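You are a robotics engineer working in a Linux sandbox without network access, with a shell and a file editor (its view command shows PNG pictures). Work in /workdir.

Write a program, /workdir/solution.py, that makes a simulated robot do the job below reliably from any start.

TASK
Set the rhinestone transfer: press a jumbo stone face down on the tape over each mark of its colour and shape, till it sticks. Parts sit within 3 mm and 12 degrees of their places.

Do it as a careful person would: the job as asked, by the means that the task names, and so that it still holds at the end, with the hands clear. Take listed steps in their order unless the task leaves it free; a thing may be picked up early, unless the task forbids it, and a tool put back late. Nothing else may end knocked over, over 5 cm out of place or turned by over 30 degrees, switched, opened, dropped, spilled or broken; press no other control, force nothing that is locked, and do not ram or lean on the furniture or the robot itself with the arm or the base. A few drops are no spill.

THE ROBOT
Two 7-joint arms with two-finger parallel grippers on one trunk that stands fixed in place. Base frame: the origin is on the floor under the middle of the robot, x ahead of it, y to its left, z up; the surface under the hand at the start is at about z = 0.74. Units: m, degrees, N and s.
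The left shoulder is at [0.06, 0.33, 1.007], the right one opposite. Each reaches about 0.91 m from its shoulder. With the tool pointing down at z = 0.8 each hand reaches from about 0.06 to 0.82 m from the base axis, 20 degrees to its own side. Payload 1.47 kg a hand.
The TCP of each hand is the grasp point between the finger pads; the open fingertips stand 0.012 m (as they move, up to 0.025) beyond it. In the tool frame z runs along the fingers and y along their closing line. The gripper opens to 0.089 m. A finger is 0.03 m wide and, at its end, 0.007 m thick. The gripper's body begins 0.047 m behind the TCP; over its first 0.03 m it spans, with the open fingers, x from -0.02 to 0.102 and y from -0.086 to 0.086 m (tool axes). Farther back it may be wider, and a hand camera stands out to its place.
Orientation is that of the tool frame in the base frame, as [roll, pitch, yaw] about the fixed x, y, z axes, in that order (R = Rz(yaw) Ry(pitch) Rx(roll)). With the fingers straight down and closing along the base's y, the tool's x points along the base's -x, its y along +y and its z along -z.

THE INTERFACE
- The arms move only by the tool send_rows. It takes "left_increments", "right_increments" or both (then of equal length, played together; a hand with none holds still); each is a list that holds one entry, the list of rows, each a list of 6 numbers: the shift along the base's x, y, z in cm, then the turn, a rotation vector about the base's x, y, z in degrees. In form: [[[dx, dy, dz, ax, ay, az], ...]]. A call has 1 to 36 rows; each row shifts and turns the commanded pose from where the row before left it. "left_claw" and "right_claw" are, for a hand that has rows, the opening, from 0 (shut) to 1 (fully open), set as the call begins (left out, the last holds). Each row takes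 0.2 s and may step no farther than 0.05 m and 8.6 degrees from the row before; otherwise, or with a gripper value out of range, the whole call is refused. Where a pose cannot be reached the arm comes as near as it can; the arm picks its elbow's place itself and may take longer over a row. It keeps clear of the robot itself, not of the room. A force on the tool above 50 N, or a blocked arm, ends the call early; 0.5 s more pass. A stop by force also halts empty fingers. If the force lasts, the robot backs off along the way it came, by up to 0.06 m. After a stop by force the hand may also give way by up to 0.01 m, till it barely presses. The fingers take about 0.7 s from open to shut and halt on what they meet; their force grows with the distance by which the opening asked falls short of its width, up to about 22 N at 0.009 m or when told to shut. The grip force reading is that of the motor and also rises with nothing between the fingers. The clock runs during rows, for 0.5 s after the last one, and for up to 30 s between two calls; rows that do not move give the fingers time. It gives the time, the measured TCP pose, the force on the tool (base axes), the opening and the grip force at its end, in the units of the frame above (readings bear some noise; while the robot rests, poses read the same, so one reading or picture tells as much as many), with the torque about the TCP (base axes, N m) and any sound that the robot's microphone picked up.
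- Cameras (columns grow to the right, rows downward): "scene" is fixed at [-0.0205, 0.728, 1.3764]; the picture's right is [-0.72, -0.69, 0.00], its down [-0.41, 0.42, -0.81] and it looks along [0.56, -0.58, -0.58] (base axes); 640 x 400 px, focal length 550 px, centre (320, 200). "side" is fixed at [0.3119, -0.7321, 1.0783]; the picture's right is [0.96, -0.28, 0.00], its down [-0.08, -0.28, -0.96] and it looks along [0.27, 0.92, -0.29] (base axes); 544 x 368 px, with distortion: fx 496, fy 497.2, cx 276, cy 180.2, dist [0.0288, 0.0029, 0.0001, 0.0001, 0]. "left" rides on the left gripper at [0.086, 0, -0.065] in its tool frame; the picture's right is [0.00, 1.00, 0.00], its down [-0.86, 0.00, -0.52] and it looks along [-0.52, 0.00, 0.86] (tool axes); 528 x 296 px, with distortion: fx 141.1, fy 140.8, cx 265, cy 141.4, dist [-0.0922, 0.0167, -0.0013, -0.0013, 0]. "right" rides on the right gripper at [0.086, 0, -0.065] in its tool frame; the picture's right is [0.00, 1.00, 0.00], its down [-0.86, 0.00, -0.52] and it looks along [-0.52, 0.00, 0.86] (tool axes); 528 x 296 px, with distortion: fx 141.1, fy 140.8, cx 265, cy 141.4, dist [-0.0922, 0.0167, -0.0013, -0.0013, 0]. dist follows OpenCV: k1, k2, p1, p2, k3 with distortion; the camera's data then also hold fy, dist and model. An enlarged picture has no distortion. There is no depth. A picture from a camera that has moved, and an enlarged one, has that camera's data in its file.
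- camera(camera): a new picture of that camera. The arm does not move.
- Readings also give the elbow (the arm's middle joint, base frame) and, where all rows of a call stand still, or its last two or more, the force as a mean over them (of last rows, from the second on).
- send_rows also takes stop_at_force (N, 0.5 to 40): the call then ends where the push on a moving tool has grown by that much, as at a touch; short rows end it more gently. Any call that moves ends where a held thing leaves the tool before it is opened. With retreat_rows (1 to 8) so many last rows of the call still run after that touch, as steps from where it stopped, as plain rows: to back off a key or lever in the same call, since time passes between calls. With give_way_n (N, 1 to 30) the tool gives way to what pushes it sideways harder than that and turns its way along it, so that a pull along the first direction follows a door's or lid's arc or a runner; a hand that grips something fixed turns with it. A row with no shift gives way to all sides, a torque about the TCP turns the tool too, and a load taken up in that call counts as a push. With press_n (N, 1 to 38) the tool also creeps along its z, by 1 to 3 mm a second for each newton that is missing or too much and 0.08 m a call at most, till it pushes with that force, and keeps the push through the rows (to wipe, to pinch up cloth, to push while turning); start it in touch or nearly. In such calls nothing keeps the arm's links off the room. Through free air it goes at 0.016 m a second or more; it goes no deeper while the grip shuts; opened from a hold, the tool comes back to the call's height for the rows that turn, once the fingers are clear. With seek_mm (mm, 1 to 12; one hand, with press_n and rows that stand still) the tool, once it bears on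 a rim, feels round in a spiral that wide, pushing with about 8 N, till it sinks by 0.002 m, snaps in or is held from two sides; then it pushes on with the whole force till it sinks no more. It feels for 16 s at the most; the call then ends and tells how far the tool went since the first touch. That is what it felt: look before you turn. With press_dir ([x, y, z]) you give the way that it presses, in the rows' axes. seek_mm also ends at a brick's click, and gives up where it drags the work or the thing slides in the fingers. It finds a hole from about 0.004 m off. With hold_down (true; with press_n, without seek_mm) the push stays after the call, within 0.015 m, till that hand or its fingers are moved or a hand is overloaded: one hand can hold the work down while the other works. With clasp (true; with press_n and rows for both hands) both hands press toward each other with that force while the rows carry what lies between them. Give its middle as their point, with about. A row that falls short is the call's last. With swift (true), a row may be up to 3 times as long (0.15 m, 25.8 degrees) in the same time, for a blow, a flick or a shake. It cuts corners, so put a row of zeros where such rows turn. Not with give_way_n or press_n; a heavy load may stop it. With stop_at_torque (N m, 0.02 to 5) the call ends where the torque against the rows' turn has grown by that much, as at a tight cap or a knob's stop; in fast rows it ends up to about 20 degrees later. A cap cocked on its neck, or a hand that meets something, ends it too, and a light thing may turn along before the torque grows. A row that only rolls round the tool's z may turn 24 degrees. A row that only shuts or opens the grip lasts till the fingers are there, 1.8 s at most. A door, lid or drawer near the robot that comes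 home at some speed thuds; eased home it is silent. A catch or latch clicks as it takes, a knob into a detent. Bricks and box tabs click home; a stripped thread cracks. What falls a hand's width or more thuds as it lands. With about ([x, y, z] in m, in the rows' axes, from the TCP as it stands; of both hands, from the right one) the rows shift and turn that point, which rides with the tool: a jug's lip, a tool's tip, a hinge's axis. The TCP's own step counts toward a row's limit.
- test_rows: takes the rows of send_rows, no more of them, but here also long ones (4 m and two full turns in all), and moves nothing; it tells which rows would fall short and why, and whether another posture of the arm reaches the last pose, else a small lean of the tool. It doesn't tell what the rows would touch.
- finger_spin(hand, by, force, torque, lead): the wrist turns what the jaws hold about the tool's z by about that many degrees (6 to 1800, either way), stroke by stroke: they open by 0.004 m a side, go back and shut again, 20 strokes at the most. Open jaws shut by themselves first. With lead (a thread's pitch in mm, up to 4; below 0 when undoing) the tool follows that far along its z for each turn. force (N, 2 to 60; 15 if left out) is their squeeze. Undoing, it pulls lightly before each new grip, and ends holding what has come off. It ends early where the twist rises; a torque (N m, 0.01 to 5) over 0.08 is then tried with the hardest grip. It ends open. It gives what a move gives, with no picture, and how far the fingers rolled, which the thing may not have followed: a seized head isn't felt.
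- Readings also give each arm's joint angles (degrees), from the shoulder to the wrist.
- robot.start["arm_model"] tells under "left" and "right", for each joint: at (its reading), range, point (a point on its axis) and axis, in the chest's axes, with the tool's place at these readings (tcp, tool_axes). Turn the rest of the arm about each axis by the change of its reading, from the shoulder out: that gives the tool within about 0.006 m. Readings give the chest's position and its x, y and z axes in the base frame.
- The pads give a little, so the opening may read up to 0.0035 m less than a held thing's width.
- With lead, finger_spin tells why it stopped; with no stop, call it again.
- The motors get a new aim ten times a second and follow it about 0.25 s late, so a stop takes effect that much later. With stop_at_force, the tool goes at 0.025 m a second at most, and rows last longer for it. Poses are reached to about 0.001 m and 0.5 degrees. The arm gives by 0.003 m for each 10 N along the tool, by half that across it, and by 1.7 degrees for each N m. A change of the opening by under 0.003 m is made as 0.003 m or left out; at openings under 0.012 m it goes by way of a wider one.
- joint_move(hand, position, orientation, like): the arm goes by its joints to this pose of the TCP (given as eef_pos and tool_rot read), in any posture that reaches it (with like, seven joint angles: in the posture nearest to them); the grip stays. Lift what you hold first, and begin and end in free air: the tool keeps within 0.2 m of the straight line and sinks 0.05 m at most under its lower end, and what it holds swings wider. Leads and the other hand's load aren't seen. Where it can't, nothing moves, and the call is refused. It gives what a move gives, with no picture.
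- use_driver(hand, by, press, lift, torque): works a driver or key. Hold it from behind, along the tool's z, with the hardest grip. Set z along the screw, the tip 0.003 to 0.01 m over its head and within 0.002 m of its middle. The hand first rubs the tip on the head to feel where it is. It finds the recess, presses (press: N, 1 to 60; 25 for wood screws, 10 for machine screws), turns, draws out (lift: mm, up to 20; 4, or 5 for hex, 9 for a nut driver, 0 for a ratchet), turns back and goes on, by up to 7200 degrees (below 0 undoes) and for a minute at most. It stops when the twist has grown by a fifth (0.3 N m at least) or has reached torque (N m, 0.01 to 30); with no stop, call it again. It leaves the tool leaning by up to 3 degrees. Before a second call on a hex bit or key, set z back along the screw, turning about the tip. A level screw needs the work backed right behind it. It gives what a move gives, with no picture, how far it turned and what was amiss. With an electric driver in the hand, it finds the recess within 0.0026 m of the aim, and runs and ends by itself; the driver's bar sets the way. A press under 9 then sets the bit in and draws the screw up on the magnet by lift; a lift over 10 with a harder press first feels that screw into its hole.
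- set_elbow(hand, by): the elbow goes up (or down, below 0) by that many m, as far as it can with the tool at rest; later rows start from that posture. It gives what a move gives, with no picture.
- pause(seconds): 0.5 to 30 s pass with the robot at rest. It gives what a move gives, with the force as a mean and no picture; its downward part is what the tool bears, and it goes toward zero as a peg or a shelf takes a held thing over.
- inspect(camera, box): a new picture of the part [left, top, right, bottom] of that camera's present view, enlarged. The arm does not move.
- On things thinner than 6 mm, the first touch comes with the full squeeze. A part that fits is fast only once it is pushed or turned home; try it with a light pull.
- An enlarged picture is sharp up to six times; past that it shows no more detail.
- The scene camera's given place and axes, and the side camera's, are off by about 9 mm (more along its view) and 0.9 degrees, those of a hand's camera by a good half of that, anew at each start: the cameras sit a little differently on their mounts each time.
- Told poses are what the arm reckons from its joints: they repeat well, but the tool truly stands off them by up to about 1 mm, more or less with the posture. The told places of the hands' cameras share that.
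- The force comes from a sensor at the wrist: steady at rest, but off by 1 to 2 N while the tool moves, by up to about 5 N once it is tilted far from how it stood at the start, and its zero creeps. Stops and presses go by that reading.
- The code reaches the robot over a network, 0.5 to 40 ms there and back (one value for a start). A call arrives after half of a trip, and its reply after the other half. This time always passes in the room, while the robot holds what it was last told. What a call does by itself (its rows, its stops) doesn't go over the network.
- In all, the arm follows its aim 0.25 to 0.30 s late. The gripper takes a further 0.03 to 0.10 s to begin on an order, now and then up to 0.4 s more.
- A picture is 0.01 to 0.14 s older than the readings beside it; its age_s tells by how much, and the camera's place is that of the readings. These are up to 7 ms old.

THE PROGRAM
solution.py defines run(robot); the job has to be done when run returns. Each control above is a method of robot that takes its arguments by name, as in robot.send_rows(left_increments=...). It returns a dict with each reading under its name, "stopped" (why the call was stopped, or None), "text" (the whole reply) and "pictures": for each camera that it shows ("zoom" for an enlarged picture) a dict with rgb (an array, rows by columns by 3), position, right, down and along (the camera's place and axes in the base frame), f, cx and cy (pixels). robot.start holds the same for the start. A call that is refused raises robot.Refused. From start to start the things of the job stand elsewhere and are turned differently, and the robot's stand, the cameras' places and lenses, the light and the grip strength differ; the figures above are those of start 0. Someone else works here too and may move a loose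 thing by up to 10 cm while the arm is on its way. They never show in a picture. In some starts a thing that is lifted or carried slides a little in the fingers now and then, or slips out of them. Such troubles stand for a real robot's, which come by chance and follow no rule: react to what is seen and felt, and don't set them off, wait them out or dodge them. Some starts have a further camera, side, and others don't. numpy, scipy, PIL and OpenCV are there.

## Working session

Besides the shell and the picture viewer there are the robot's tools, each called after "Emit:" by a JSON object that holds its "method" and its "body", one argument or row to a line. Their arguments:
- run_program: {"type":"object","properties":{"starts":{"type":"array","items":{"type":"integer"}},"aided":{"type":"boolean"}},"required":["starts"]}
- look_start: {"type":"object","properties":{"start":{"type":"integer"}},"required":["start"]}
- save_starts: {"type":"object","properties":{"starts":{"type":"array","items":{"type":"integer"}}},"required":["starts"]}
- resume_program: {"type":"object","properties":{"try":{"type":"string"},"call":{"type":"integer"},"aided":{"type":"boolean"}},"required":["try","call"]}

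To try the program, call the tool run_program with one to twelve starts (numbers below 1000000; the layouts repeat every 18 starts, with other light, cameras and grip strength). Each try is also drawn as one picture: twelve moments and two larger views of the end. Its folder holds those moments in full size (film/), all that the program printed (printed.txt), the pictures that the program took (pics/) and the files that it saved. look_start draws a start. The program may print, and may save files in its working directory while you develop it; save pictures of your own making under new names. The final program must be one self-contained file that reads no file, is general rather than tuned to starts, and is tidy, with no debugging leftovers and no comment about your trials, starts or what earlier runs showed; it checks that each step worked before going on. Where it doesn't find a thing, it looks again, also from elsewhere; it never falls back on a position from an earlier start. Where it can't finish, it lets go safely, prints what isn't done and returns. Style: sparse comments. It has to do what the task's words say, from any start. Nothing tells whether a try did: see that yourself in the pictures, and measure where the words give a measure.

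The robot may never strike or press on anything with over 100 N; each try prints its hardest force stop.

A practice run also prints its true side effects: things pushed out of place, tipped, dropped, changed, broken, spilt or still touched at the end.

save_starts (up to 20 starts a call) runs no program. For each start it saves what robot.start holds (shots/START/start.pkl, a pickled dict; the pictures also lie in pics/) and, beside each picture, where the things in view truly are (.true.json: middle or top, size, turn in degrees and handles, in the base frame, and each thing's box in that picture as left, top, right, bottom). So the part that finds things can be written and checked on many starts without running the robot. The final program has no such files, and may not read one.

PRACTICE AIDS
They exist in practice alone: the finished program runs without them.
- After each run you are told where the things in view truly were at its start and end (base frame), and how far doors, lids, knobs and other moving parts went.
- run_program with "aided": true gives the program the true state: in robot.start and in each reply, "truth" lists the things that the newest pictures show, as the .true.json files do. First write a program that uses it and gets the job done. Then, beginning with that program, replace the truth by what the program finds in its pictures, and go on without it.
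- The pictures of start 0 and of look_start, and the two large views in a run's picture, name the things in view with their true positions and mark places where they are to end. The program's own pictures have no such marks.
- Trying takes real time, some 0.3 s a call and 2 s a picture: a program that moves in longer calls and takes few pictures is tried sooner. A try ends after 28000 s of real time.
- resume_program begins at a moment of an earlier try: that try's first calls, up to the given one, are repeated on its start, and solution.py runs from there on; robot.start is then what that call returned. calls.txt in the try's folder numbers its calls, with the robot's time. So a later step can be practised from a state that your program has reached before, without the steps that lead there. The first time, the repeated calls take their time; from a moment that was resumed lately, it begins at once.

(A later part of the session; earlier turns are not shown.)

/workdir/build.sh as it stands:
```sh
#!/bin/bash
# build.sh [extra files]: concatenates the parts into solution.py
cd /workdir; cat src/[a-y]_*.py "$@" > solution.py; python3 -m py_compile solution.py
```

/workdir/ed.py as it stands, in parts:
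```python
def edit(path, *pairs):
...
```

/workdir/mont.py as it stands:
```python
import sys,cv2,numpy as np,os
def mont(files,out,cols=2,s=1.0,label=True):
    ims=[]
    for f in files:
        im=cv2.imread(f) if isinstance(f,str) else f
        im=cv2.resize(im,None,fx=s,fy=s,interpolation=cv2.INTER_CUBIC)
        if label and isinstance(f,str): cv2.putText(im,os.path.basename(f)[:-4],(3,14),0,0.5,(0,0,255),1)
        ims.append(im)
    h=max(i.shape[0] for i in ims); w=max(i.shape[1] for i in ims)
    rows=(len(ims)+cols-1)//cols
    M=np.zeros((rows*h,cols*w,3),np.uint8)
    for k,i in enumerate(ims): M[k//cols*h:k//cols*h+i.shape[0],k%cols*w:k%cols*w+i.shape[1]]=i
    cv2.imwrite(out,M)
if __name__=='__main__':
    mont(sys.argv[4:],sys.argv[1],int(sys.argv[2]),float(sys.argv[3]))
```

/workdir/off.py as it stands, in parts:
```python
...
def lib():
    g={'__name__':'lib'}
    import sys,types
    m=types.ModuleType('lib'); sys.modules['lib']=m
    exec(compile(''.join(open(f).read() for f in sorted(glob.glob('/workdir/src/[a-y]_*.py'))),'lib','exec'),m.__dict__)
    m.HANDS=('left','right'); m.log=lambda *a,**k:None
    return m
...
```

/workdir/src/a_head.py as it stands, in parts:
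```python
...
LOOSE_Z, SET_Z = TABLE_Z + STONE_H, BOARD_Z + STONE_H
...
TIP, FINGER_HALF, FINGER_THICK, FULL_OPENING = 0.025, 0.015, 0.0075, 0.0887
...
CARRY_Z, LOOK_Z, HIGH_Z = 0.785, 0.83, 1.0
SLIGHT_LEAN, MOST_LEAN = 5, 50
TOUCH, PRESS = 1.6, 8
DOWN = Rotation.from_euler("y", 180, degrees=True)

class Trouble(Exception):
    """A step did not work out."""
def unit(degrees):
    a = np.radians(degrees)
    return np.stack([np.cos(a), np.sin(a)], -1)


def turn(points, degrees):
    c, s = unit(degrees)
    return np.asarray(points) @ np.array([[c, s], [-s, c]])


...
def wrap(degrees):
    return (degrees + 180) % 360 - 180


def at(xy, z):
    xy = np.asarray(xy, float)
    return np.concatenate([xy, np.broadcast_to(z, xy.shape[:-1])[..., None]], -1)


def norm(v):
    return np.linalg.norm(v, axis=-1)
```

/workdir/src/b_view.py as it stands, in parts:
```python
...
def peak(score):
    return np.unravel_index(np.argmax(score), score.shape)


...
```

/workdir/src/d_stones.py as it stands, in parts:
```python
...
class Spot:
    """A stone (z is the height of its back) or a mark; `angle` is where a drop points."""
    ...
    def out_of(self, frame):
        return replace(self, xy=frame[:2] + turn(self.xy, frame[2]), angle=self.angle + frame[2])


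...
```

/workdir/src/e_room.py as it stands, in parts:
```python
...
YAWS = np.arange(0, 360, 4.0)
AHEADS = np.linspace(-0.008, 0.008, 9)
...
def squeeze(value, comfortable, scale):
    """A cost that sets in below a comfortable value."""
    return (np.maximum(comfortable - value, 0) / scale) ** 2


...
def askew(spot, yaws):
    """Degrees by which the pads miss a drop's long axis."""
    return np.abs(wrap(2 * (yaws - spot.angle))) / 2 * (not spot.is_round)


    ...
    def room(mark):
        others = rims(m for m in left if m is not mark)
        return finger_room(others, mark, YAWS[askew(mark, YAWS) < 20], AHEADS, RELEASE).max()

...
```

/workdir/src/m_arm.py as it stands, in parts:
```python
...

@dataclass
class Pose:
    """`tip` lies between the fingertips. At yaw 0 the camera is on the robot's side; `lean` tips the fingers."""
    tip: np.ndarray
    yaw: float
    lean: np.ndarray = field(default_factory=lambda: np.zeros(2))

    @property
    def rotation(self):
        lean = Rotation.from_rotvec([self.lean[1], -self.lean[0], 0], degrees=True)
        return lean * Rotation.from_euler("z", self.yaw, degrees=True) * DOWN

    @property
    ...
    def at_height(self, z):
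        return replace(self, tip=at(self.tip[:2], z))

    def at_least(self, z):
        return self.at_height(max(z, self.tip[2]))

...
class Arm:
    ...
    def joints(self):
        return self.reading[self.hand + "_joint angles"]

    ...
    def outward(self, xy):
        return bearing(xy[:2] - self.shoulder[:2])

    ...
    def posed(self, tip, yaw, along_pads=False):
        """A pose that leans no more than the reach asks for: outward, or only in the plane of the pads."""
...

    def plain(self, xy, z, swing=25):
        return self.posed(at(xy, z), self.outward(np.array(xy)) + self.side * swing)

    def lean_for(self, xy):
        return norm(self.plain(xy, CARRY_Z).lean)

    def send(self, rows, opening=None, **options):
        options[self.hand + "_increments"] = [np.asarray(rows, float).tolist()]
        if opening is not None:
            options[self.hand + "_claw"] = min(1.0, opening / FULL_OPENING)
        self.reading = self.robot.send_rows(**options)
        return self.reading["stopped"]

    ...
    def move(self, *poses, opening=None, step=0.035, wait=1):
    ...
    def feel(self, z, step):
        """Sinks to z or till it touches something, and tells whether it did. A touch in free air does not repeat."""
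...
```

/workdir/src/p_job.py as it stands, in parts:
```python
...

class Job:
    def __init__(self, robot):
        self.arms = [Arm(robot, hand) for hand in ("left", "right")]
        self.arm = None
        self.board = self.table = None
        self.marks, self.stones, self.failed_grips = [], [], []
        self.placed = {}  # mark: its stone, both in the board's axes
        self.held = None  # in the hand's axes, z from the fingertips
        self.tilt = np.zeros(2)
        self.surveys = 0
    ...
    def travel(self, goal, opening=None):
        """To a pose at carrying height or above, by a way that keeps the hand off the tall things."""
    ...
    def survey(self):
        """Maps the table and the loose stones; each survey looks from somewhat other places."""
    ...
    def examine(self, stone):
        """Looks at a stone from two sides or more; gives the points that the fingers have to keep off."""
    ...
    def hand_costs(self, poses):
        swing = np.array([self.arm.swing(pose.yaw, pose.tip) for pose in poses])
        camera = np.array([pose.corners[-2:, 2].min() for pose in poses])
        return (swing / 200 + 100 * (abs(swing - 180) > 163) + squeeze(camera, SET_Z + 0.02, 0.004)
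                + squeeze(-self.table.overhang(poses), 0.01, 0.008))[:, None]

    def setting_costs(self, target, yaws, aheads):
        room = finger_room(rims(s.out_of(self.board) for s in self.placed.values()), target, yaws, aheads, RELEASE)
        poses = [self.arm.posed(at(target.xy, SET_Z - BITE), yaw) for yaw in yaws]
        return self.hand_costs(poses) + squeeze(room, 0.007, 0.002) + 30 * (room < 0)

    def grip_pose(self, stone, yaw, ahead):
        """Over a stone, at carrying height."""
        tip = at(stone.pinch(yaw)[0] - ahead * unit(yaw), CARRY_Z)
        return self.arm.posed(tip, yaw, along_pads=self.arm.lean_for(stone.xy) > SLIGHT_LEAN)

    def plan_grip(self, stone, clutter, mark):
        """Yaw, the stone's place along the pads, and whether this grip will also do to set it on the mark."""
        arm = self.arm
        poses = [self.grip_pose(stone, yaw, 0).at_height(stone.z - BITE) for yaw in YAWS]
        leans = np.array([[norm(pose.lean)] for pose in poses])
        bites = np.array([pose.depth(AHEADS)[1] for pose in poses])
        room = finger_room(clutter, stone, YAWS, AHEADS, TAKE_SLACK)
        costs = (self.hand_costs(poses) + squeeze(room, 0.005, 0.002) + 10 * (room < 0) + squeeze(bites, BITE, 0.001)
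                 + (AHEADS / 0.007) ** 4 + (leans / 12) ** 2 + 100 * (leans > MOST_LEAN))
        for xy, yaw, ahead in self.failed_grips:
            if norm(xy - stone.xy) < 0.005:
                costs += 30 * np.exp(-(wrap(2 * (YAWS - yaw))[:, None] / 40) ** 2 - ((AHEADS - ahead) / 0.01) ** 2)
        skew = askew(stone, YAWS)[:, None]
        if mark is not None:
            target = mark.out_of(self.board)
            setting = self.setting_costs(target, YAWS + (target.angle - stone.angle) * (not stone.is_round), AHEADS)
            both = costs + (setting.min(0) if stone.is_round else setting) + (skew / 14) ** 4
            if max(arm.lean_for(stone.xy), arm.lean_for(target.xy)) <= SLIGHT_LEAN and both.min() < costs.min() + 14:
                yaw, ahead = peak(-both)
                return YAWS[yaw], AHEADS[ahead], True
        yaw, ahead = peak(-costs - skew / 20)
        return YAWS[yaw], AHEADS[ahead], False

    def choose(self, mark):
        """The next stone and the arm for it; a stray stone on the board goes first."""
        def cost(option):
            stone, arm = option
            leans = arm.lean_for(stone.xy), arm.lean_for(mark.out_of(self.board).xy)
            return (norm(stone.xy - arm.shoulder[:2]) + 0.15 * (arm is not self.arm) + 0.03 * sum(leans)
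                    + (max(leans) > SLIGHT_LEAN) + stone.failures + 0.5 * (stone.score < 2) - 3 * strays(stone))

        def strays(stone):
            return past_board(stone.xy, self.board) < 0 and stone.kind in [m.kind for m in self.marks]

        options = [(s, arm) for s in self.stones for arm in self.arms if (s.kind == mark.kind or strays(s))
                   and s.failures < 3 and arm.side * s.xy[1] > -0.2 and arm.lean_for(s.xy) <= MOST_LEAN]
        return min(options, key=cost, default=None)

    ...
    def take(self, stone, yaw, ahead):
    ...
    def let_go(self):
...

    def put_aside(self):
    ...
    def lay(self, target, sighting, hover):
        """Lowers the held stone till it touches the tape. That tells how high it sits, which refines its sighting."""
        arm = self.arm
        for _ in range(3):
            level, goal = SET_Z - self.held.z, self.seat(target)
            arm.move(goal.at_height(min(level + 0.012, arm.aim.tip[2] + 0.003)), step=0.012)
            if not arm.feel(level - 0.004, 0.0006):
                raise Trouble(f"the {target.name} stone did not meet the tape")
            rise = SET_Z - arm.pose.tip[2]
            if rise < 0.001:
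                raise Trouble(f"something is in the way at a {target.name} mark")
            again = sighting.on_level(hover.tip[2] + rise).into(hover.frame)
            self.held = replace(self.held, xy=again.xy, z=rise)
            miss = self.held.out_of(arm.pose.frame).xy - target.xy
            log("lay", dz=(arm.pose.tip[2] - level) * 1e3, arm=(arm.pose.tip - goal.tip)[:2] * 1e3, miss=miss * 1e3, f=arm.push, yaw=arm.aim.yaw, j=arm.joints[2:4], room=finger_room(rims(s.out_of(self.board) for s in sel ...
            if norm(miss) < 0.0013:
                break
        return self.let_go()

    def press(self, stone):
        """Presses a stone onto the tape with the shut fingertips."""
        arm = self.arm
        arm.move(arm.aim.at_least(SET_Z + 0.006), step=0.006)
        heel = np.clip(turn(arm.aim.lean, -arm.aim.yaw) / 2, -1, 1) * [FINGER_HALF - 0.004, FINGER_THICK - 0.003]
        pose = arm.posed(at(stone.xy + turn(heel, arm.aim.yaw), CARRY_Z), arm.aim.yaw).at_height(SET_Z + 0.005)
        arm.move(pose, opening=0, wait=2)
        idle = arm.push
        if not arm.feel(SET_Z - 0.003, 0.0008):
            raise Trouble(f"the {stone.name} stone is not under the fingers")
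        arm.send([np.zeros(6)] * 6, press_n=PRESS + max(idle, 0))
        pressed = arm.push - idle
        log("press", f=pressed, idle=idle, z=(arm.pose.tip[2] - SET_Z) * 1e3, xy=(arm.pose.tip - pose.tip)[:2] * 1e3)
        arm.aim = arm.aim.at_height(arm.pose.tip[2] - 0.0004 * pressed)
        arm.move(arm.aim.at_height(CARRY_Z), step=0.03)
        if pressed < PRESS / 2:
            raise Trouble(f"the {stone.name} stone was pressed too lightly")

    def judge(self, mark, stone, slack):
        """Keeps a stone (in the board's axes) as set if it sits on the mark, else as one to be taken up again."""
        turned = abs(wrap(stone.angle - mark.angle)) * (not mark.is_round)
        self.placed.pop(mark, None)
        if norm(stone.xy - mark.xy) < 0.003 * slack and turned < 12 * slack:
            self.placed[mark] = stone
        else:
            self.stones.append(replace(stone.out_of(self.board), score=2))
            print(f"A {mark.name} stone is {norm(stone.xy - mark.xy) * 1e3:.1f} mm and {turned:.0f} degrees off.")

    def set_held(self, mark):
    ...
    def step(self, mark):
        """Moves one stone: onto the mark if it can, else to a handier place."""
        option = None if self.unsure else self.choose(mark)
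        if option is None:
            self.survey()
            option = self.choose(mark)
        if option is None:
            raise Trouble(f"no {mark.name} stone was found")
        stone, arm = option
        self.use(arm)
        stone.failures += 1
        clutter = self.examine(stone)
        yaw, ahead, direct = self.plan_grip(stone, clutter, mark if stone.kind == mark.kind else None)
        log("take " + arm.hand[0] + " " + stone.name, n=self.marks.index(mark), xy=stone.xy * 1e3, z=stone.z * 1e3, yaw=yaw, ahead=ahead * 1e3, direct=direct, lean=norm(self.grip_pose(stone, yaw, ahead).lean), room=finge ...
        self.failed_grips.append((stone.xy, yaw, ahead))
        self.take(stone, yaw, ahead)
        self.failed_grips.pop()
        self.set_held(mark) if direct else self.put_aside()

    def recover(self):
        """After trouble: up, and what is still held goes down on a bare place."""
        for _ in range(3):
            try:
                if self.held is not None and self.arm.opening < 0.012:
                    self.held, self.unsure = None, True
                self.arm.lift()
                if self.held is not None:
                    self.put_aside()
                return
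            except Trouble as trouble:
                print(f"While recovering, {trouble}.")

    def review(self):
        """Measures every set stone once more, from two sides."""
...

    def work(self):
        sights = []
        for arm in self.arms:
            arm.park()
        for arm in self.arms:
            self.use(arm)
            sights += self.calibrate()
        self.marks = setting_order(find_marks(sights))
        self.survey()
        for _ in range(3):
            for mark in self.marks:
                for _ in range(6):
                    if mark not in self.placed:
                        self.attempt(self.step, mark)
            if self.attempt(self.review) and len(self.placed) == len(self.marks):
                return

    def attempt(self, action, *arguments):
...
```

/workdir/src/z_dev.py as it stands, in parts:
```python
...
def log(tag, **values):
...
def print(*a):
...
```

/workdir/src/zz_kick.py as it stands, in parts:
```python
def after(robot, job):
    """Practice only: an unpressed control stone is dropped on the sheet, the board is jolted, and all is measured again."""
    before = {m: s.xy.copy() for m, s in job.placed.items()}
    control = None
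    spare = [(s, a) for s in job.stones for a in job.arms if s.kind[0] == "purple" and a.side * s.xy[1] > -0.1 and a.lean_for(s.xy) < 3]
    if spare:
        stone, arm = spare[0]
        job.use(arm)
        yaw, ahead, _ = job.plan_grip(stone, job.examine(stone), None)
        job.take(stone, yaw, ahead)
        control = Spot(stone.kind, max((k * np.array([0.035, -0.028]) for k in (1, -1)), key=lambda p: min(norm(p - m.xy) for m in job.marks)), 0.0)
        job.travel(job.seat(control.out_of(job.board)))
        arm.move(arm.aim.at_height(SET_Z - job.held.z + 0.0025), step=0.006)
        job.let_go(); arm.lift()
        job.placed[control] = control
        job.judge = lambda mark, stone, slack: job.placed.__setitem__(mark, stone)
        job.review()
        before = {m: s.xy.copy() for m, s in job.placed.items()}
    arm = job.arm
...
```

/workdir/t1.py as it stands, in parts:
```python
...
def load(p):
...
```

```bash
cd /workdir && cat src/zz_lab1.py | head -70; cat ed.py tab.py t8.py off.py; ls runs | tail -20
```

```text
class Lab:
    def __init__(self, robot):
        robot.start["pictures"] = {h: robot.camera(camera=h)["pictures"][h] for h in ("left", "right")}
        job = self.job = Job(robot)
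        for a in job.arms:
            a.fix, a.cast = map(np.array, CAL[a.hand]); a.sheet_size = np.array(SIZE0)
        job.board = np.array(BOARD0)
        job.marks = [Spot(k, np.array(xy), a) for k, xy, a in MARKS0]
        job.placed = {m: replace(m, z=SET_Z) for m in job.marks}
        job.table = type("T", (), dict(overhang=lambda s, p: np.full(len(list(p)), -1.0)))()
        for a in job.arms: a.park()
        job.use(job.arms[0])
        self.last = None

    def measure(self, tag=None):
        job = self.job; job.use(job.arms[0]); arm = job.arm
        job.find_board()
        job.travel(arm.plain(job.board[:2] + [0.03, 0], BOARD_Z + 0.13, 35), FULL_OPENING)
        view = arm.look(job.board[:2], BOARD_Z, 0.15)
        job.board = fit_sheet(view, job.board, arm.sheet_size, 0.006)
        now = []
        for m, s in job.placed.items():
            xy = s.out_of(job.board).xy
            seen = study(view, xy, SET_Z, reach=0.005, shapes=m.kind[1:]).into(job.board)
            s.xy, s.angle = seen.xy, seen.angle; now.append(seen.xy)
        now = np.array(now)
        if tag:
            d = now - self.last; d = norm(d - np.median(d, 0)) * 1e3
            if "kick" in tag or d.max() > 0.5: _b.print(tag, ((job.board - self.board)[0] * 1e3).round(), "moved", {k: round(float(v), 1) for k, v in enumerate(d) if v > 0.5}, flush=True)
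        self.last, self.board = now, job.board.copy()
        return [k for k, v in enumerate(d) if v > 0.5] if tag else []

    def kick(self, far, cm=6.0, gap=0.05):
        job = self.job; job.use(job.arms[0]); arm = job.arm
        sides = [unit(job.board[2] + a) * (SHEET_SIZE[a // 90 % 2] / 2 + FRAME) for a in (0, 90, 180, 270)]
        side = (max if far else min)(sides, key=lambda v: v[0]); n = side / norm(side)
        pose = arm.posed(at(job.board[:2] + side + n * gap, 0.8), bearing(n if far else -n))
        job.travel(pose, 0)
        arm.move(pose.at_height(0.745), step=0.01)
        arm.send([[*(-n * cm), 0, 0, 0, 0], [0] * 6], swift=True)
        arm.aim = replace(arm.aim, tip=arm.aim.tip - [*(n * cm / 100), 0])
        arm.move(replace(arm.aim, tip=arm.aim.tip + [*(n * 0.01), 0]), wait=2); arm.lift()

    def trial(self, name, method, hand=0):
        job = self.job; job.use(job.arms[hand]); arm = job.arm; notes = []
        for k, s in enumerate(job.placed.values()):
            xy = s.out_of(job.board).xy
            pose = arm.plain(xy, SET_Z + 0.005, 35)
            arm.move(arm.aim.at_least(SET_Z + 0.007), pose.at_height(SET_Z + 0.007), pose, opening=0, wait=2)
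            idle = np.array(arm.reading[arm.hand + "_wrist_force"])
            f = method(arm, lambda: np.round(np.array(arm.reading[arm.hand + "_wrist_force"]) - idle, 1).tolist())
            notes.append(f)
        arm.lift()
        self.measure(name + " pressing")
        self.far = not getattr(self, "far", True)
        self.kick(self.far, 5.0, 0.045); loose = self.measure(name + " kick")
        for k, f in enumerate(notes): _LINES.append(f"{name} {k} {'LOOSE' if k in loose else 'ok'} {f}")


def run(robot):
    try:
        experiment(Lab(robot))
    except Exception:
        _b.print(_tb.format_exc()[-700:])
    open("log.txt", "w").write("\n".join(_LINES) + "\n")
def edit(path, *pairs):
    s=open(path).read()
    for a,b in pairs:
        if isinstance(a,tuple):
            i=s.index(a[0]); j=s.index(a[1],i) if a[1] else len(s); s=s[:i]+b+s[j:]
        else:
            assert s.count(a)==1,(path,a,s.count(a)); s=s.replace(a,b)
    open(path,'w').write(s)
import sys,re,ast
for f in sys.argv[1:]:
    lines=open(f'runs/{f}/log.txt').read().split('\n')
    kick=[l for l in lines if ' kick ' in l]
    moved=ast.literal_eval(kick[0].split('moved=')[1]) if kick else [0]*21
    rows={}; cur=None
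    for l in lines:
        d={k:ast.literal_eval(v) for k,v in re.findall(r'(\w+)=(\[.*?\]|[-\d.]+)',l)} if ' !! ' not in l and ' survey ' not in l else {}
        if ' take ' in l and 'n' in d: cur=dict(hand=l.split()[2],n=int(d['n']),ahead=d['ahead'])
        elif ' lay ' in l: cur['lay']=d
        elif ' press ' in l: cur['press']=d
        elif ' check ' in l: cur['check']=d; rows.pop(cur['n'],None); rows[cur['n']]=cur
    print(f)
    for r,m in zip(rows.values(),moved):
        print('*' if m>0.8 else ' ',r['n'],r['hand'],m,'| a',r['ahead'],'yaw',round(r['lay']['yaw']),'room',r['lay']['room'],'dz',r['lay']['dz'],'f',r['lay']['f'],'| P',r['press']['f'],r['press']['z'],r['press']['xy'],'| e',r['check']['err'])
from off import *
from mont import mont
import sys
np.set_printoptions(suppress=True,precision=4,linewidth=200)
L=lib(); ims=[]
cache={}
for a in sys.argv[2:]:
    r,s,k=map(int,a.split(','))
    if (r,s) not in cache: cache={(r,s):views(r,s)}
    v=cache[r,s][k]
    im=v.picture['rgb'][::-1,::-1,::-1].copy(); f=min(400/im.shape[1],300/im.shape[0]); im=cv2.resize(im,None,fx=f,fy=f,interpolation=cv2.INTER_AREA)
    im=cv2.copyMakeBorder(im,0,300-im.shape[0],0,400-im.shape[1],0)
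    cv2.putText(im,f"{a} {v.d['stack'][2]}",(3,14),0,0.5,(0,255,255),1); ims.append(im)
mont(ims,'v/m1.png',int(sys.argv[1]),1)
import glob,json,pickle,cv2,numpy as np,time
def lib():
    g={'__name__':'lib'}
    import sys,types
    m=types.ModuleType('lib'); sys.modules['lib']=m
    exec(compile(''.join(open(f).read() for f in sorted(glob.glob('/workdir/src/[a-y]_*.py'))),'lib','exec'),m.__dict__)
    m.HANDS=('left','right'); m.log=lambda *a,**k:None
    return m
def views(run,start="*"):
    import sys
    L=sys.modules["lib"]
    out=[]
    for d in pickle.load(open(glob.glob(f"/workdir/runs/{run:03d}_start{start}/views.pkl")[0],"rb")):
        p=dict(d["picture"]); p["rgb"]=cv2.imdecode(d["png"],1)
        v=L.View(p,d["tool"],d["opening"],d["fix"],d.get("cast",0)); v.d=d; out.append(v)
    return out
def show(col): return np.clip(np.exp(col)-12,0,255).astype(np.uint8)[::-1,::-1,::-1].copy()
016_start1
017_start0
017_start1
017_start13
017_start2
018_start2
019_start2
020_start2
021_start13
021_start17
021_start2
021_start4
022_start17
023_start17
024_start3
024_start5
024_start6
024_start8
024_start9
025_start17
```

```bash
cd /workdir && grep -n "green\|!!" runs/021_start13/log.txt | cut -c1-230 | head -50
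```

```text
24:[76] !! Trying again: the fingers did not get hold of a blue round stone.
45:[107] !! Trying again: a blue round stone is not where it was.
99:[218] take l green drop n=18.0 xy=[823.6, 222.8] z=749.0 yaw=12.0 ahead=-4.0 direct=0.0 lean=15.0 room=-6.2 j=[1.3, 50.5] t=850.2
100:[219] !! Trying again: the fingers met something beside a green drop stone.
101:[222] take l green drop n=18.0 xy=[899.3, 253.5] z=749.0 yaw=164.0 ahead=8.0 direct=0.0 lean=35.0 room=20.0 j=[-23.0, 46.5] t=866.0
102:[225] take l green drop n=18.0 xy=[486.5, 117.5] z=749.0 yaw=312.0 ahead=0.0 direct=1.0 lean=0.0 room=20.0 j=[40.7, 121.5] t=898.7
108:[232] take l green drop n=19.0 xy=[823.7, 222.8] z=749.0 yaw=124.0 ahead=-6.0 direct=0.0 lean=21.0 room=0.5 j=[37.6, 45.7] t=950.6
109:[233] !! Trying again: the fingers did not get hold of a green drop stone.
110:[235] !! Trying again: a green drop stone is not where it was.
112:[270] take l green drop n=19.0 xy=[844.4, 229.5] z=749.0 yaw=228.0 ahead=8.0 direct=0.0 lean=42.0 room=0.3 j=[29.8, 46.0] t=1018.8
113:[271] !! Trying again: the fingers met something beside a green drop stone.
114:[273] take l green drop n=19.0 xy=[842.7, 227.3] z=749.0 yaw=180.0 ahead=6.0 direct=0.0 lean=19.0 room=-5.9 j=[27.0, 47.0] t=1040.7
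115:[274] !! Trying again: the fingers met something beside a green drop stone.
116:[276] take l green drop n=19.0 xy=[842.7, 227.4] z=749.0 yaw=12.0 ahead=-8.0 direct=0.0 lean=20.0 room=-6.2 j=[26.8, 47.3] t=1058.5
117:[277] !! Trying again: the fingers met something beside a green drop stone.
119:[312] take l green drop n=19.0 xy=[841.9, 228.4] z=749.0 yaw=140.0 ahead=6.0 direct=0.0 lean=24.0 room=-6.2 j=[19.8, 48.7] t=1113.6
120:[313] !! Trying again: the fingers met something beside a green drop stone.
122:[356] take l green drop n=19.0 xy=[841.9, 228.7] z=749.0 yaw=332.0 ahead=-8.0 direct=0.0 lean=22.0 room=-6.2 j=[10.8, 46.0] t=1152.3
123:[357] !! Trying again: the fingers met something beside a green drop stone.
124:[359] take l green drop n=19.0 xy=[841.7, 228.5] z=749.0 yaw=204.0 ahead=8.0 direct=0.0 lean=22.0 room=-6.2 j=[19.4, 49.9] t=1179.2
125:[360] !! Trying again: the fingers met something beside a green drop stone.
127:[395] take l green drop n=19.0 xy=[841.5, 228.5] z=749.0 yaw=120.0 ahead=8.0 direct=0.0 lean=36.0 room=-6.2 j=[7.1, 49.2] t=1244.1
128:[398] take l green drop n=19.0 xy=[501.0, 102.5] z=749.0 yaw=44.0 ahead=0.0 direct=1.0 lean=0.0 room=20.0 j=[18.7, 116.9] t=1281.6
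134:[446] !! All 20 stones are set.
```

```bash
cd /workdir && python3 t8.py 4 21,13,216 21,13,217 21,13,218 21,13,231 21,13,232 21,13,269 21,13,272 21,13,273 21,13,275 21,13,311 21,13,394 21,13,395
```

```text
(no output)
```

View /workdir/v/m1.png

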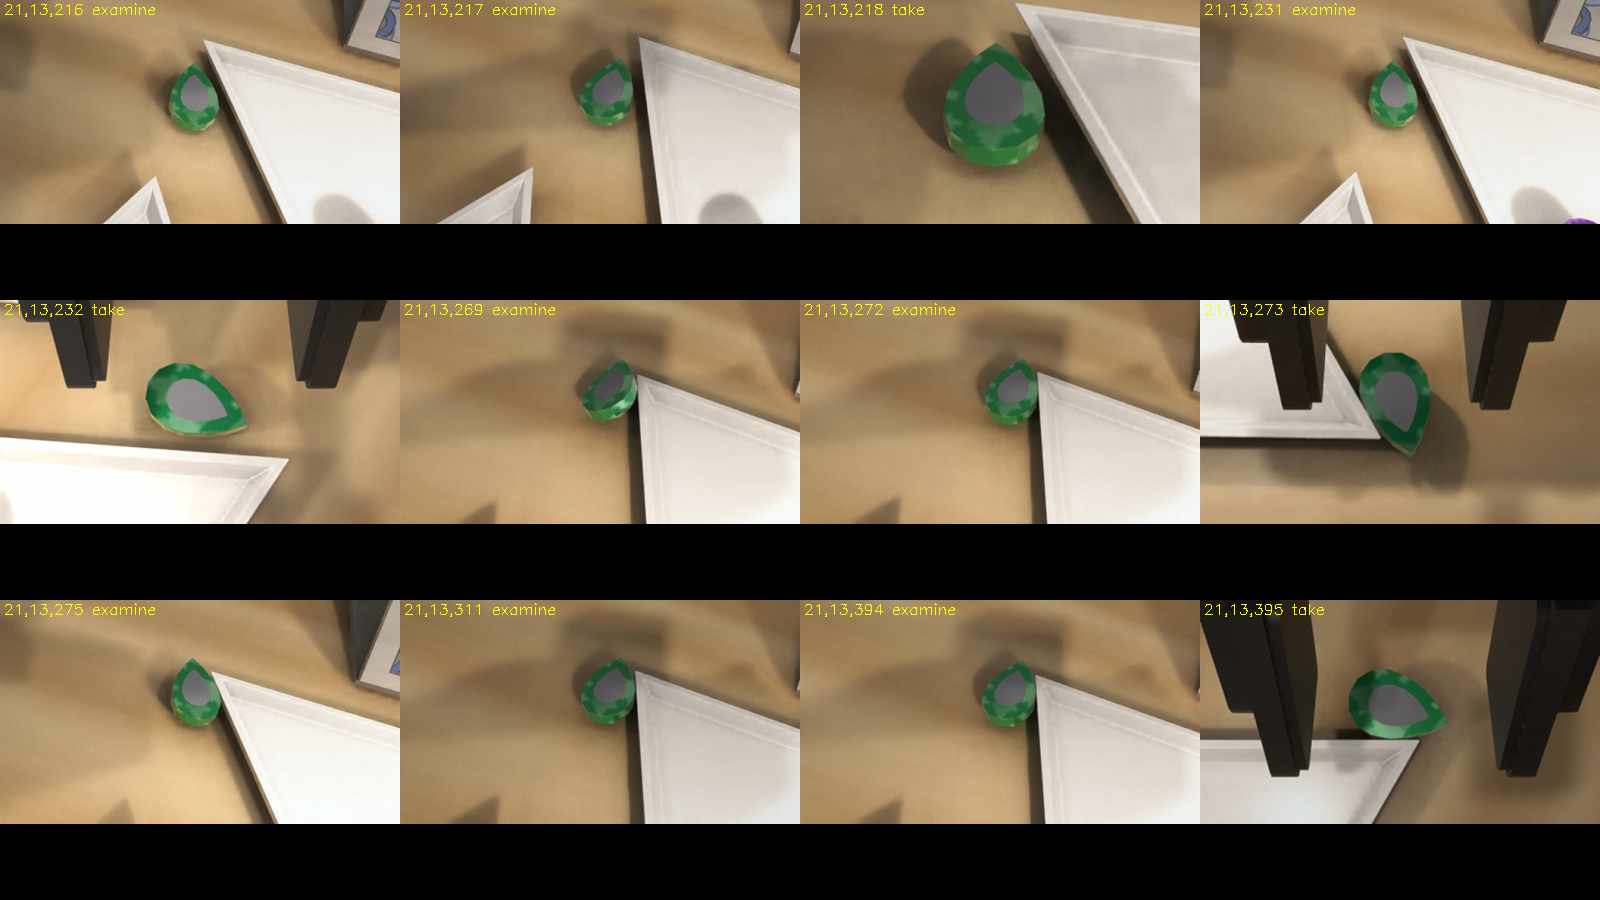

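```bash
cd /workdir && cp -r src /tmp/src_ctx3 && python3 - <<'E'
from ed import edit
edit('src/a_head.py',
 ("SLIGHT_LEAN, MOST_LEAN = 5, 50\nTOUCH, PRESS = 1.6, 8\n", "SLIGHT_LEAN, HEEL_LEAN, MOST_LEAN = 5, 6, 50\nTOUCH, PRESS = 1.6, 4\n"))
edit('src/m_arm.py',
 ("    def plain(self, xy, z, swing=25):", '''    def heel_on(self, stone, yaw):
        """A pose so tipped that the shut fingertips bear on this stone's middle and on no other stone."""
        pose = self.posed(at(stone.xy, CARRY_Z), yaw)
        pose.lean += HEEL_LEAN * unit(yaw) * np.copysign(1, unit(yaw) @ unit(self.outward(stone.xy)))
        along, across = np.clip(turn(pose.lean, -yaw) / 2, -1, 1) * [FINGER_HALF - 0.002, FINGER_THICK - 0.003]
        return replace(pose, tip=at(stone.xy, stone.z) + pose.rotation.apply([-along, across, 0]))

    def plain(self, xy, z, swing=25):'''))
edit('src/p_job.py',
 (("    def press(self, stone):", "    def judge("), '''    def approach(self, stone):
        """Brings the shut fingertips over a stone."""
        arm = self.arm
        poses = [arm.heel_on(stone, yaw) for yaw in YAWS]
        efforts = [abs(pose.yaw - arm.aim.yaw) / 200 + (pose.lean @ unit(pose.yaw + 90) / 5) ** 2 for pose in poses]
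        self.travel(poses[np.argmin(self.hand_costs(poses)[:, 0] + efforts)].at_least(CARRY_Z), 0)

    def press(self, stone, shift=np.zeros(2)):
        """Bears on a stone's back with the shut fingertips, and draws it along by `shift`."""
        arm = self.arm
        pose = arm.heel_on(stone, arm.aim.yaw)
        arm.move(arm.aim.at_least(stone.z + 0.008), step=0.006)
        arm.move(pose.at_height(pose.tip[2] + 0.005), opening=0, step=0.012, wait=2)
        idle = arm.push
        if not arm.feel(pose.tip[2] - 0.003, 0.0008):
            raise Trouble(f"a {stone.name} stone is not under the fingers")
        still, slide = [np.zeros(6)] * 3, [np.r_[shift * 10, 0, 0, 0, 0]] * 10 * shift.any()
        for _ in range(3):
            arm.send(still + slide + still, press_n=max(PRESS + idle, PRESS), press_dir=[0, 0, -1])
            pressed = arm.push - idle
            if slide or pressed > 0.7 * PRESS:
                break
        log("press", f=pressed, idle=idle, z=(arm.pose.tip[2] - pose.tip[2]) * 1e3, xy=(arm.pose.tip - pose.tip)[:2] * 1e3, side=arm.reading[arm.hand + "_wrist_force"][:2], lean=norm(pose.lean))
        arm.aim = replace(arm.aim, tip=at(arm.aim.tip[:2] + shift, arm.pose.tip[2] - 0.0004 * pressed))
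        arm.move(arm.aim.at_height(CARRY_Z), step=0.03)
        if pressed < 0.7 * PRESS and not slide:
            raise Trouble(f"a {stone.name} stone was pressed too lightly")

    def draw_clear(self, stone, clutter):
        """Draws a stone that is hemmed in over the table, away from the clutter and toward the arm."""
        paths = stone.xy + unit(YAWS)[:, None] * np.linspace(0.005, 0.03, 6)[:, None]
        crowding = squeeze(norm(paths[..., None, :] - clutter).min(-1, initial=1), 0.03, 0.01).sum(1)
        goal = paths[np.argmin(crowding + 50 * norm(paths[:, -1] - self.arm.shoulder[:2])), -1]
        log("draw", xy=stone.xy * 1e3, goal=goal * 1e3)
        self.approach(stone)
        self.press(stone, goal - stone.xy)
        stone.xy = goal

'''),
 ("        return self.let_go()\n\n    def approach", "        return replace(self.let_go(), z=SET_Z)\n\n    def approach"),
 ('''        """Yaw, the stone's place along the pads, and whether this grip will also do to set it on the mark."""''',
  '''        """The best grip on a stone: if it can be, one that will also do to set it on the mark."""'''),
 (("        skew = askew(stone, YAWS)[:, None]", "    def choose("), '''        skew, direct = askew(stone, YAWS)[:, None], False
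        if mark is not None:
            target = mark.out_of(self.board)
            setting = self.setting_costs(target, YAWS + (target.angle - stone.angle) * (not stone.is_round), AHEADS)
            both = costs + (setting.min(0) if stone.is_round else setting) + (skew / 14) ** 4
            upright = max(arm.lean_for(stone.xy), arm.lean_for(target.xy)) <= SLIGHT_LEAN
            direct = upright and both.min() < costs.min() + 14
        yaw, ahead = peak(-both if direct else -costs - skew / 30 - 6 * np.sin(np.radians(2 * skew)) ** 2)
        return Grip(stone.xy, YAWS[yaw], AHEADS[ahead], room[yaw, ahead], direct)

'''),
 ('''        for xy, yaw, ahead in self.failed_grips:
            if norm(xy - stone.xy) < 0.005:
                costs += 30 * np.exp(-(wrap(2 * (YAWS - yaw))[:, None] / 40) ** 2 - ((AHEADS - ahead) / 0.01) ** 2)
''','''        for grip in self.failed_grips:
            if norm(grip.xy - stone.xy) < 0.005:
                apart = (wrap(2 * (YAWS - grip.yaw))[:, None] / 40) ** 2 + ((AHEADS - grip.ahead) / 0.01) ** 2
                costs += 30 * np.exp(-apart)
'''),
 ("class Job:\n", '''@dataclass
class Grip:
    """`ahead` is the stone's place along the pads; a `direct` grip also suits the stone's mark."""
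    xy: np.ndarray
    yaw: float
    ahead: float
    room: float
    direct: bool


class Job:
'''),
 (("        yaw, ahead, direct = self.plan_grip(", "    def recover("), '''        grip = self.plan_grip(stone, clutter, mark if stone.kind == mark.kind else None)
        log("take " + arm.hand[0] + " " + stone.name, n=self.marks.index(mark), xy=stone.xy * 1e3, z=stone.z * 1e3, yaw=grip.yaw, ahead=grip.ahead * 1e3, direct=grip.direct, lean=norm(self.grip_pose(stone, grip.yaw, grip.ahead).lean), room=grip.room * 1e3, skew=askew(stone, grip.yaw), j=arm.joints[2:4], t=arm.reading["t"])
        if grip.room < 0.001 and stone.z < LOOSE_Z + 0.002 and stone.failures < 3:
            return self.draw_clear(stone, clutter)
        self.failed_grips.append(grip)
        self.take(stone, grip.yaw, grip.ahead)
        self.failed_grips.pop()
        self.set_held(mark) if grip.direct else self.put_aside()

'''),
 ("        if option is None:\n            self.survey()\n", "        if option is None and self.surveys < 30:\n            self.survey()\n"),
 ("    def work(self):", '''    def finish(self):
        """Presses all set stones a second time, and measures them before and after."""
        self.review()
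        for mark, stone in self.placed.items():
            stone = replace(stone.out_of(self.board), z=SET_Z)
            self.approach(stone)
            self.press(stone)
        self.review()

    def work(self):'''),
 ("self.attempt(self.review) and", "self.attempt(self.finish) and"),
 ("for mark, stone in self.placed.items():\n            stone = replace", "for stone in self.placed.values():\n            stone = replace"),
)
edit('src/zz_kick.py',
 ("        yaw, ahead, _ = job.plan_grip(stone, job.examine(stone), None)\n        job.take(stone, yaw, ahead)\n",
  "        grip = job.plan_grip(stone, job.examine(stone), None)\n        job.take(stone, grip.yaw, grip.ahead)\n"))
E
./build.sh src/z_dev.py src/zz_kick.py && grep -h " take " runs/021_*/log.txt | grep -o "room=[-0-9.]*" | cut -d= -f2 | sort -n | head -30 | tr '\n' ' '; nproc; grep -n "" runs/021_start13/calls.txt | awk -F'[ :]' 'NR%200==0' | cut -c1-150
```

```text
-6.2 -6.2 -6.2 -6.2 -6.2 -6.2 -5.9 0.3 0.5 4.3 4.7 4.9 5.0 5.0 5.2 5.5 5.6 5.9 8.9 9.1 9.8 10.4 10.7 10.9 11.0 11.8 13.0 13.5 14.5 14.6 2
200:200 259.7 s send_rows
400:400 512.4 s camera
600:600 779.9 s inspect
800:800 1075.5 s inspect
1000:1000 1312.9 s send_rows
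1200:1200 1445.4 s inspect
```

```bash
cd /workdir && cat > /tmp/chk.py <<'E'
from off import *
import pickle,types
L=lib()
r=types.SimpleNamespace(start=pickle.load(open(sorted(glob.glob('shots/*/start.pkl'))[0],'rb')))
a=L.Arm(r,'left')
for xy,yaw in (((0.55,0.0),0.),((0.55,0),90.),((0.82,0.22),10.),((0.82,0.22),170.),((0.82,0.22),80.)):
    s=L.Spot(('blue','round'),np.array(xy),0,0.761)
    p=a.heel_on(s,yaw)
    c=p.tip+p.rotation.apply([[x,y,0] for x in(-.015,.015) for y in(-.007,.007)])
    print(xy,yaw,p.yaw.round(),p.lean.round(1),((c-[*xy,0.761])*1e3).round(1).tolist())
print([np.zeros(2)]*2*np.zeros(2).any(), len([np.zeros(2)]*10*np.ones(2).any()))
E
python3 /tmp/chk.py 2>&1 || PYTHONPATH=. python3 /tmp/chk.py
```

```text
(0.55, 0.0) 0.0 0.0 [6. 0.] [[27.8, -7.0, 2.9], [27.8, 7.0, 2.9], [-2.0, -7.0, -0.2], [-2.0, 7.0, -0.2]]
(0.55, 0) 90.0 90.0 [-0. -6.] [[7.0, 2.0, -0.2], [-7.0, 2.0, -0.2], [7.0, -27.8, 2.9], [-7.0, -27.8, 2.9]]
(0.82, 0.22) 10.0 10.0 [18.8 -0.8] [[28.0, -6.4, 9.6], [25.7, 7.4, 8.6], [-0.0, -11.7, 0.2], [-2.3, 2.1, -0.8]]
(0.82, 0.22) 170.0 170.0 [18.8 -2.9] [[-0.5, 8.1, -0.6], [-2.9, -5.7, -0.7], [27.4, 3.1, 9.2], [25.0, -10.6, 9.1]]
(0.82, 0.22) 80.0 80.0 [13.9  4. ] [[15.5, 25.4, 5.7], [2.1, 27.9, 2.5], [10.7, -4.1, 2.4], [-2.7, -1.5, -0.8]]
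Traceback (most recent call last):
  File "/tmp/chk.py", line 11, in <module>
    print([np.zeros(2)]*2*np.zeros(2).any(), len([np.zeros(2)]*10*np.ones(2).any()))
          ~~~~~~~~~~~~~~~^~~~~~~~~~~~~~~~~~
TypeError: can't multiply sequence by non-int of type 'numpy.bool'Traceback (most recent call last):
  File "/tmp/chk.py", line 1, in <module>
    from off import *
  File "/workdir/off.py", line 1, in <module>
    import glob,json,pickle,cv2,numpy as np,time
ModuleNotFoundError: No module named 'cv2'
```

```bash
cd /workdir && python3 - <<'E'
from ed import edit
edit('src/p_job.py',
 ("        still, slide = [np.zeros(6)] * 3, [np.r_[shift * 10, 0, 0, 0, 0]] * 10 * shift.any()\n",
  "        still = [np.zeros(6)] * 3\n        slide = [np.r_[shift * 10, 0, 0, 0, 0]] * 10 if shift.any() else []\n"))
E
./build.sh src/z_dev.py src/zz_kick.py; python3 -m pyflakes solution.py 2>&1 | head
```

```text
python3.13: No module named pyflakes
```

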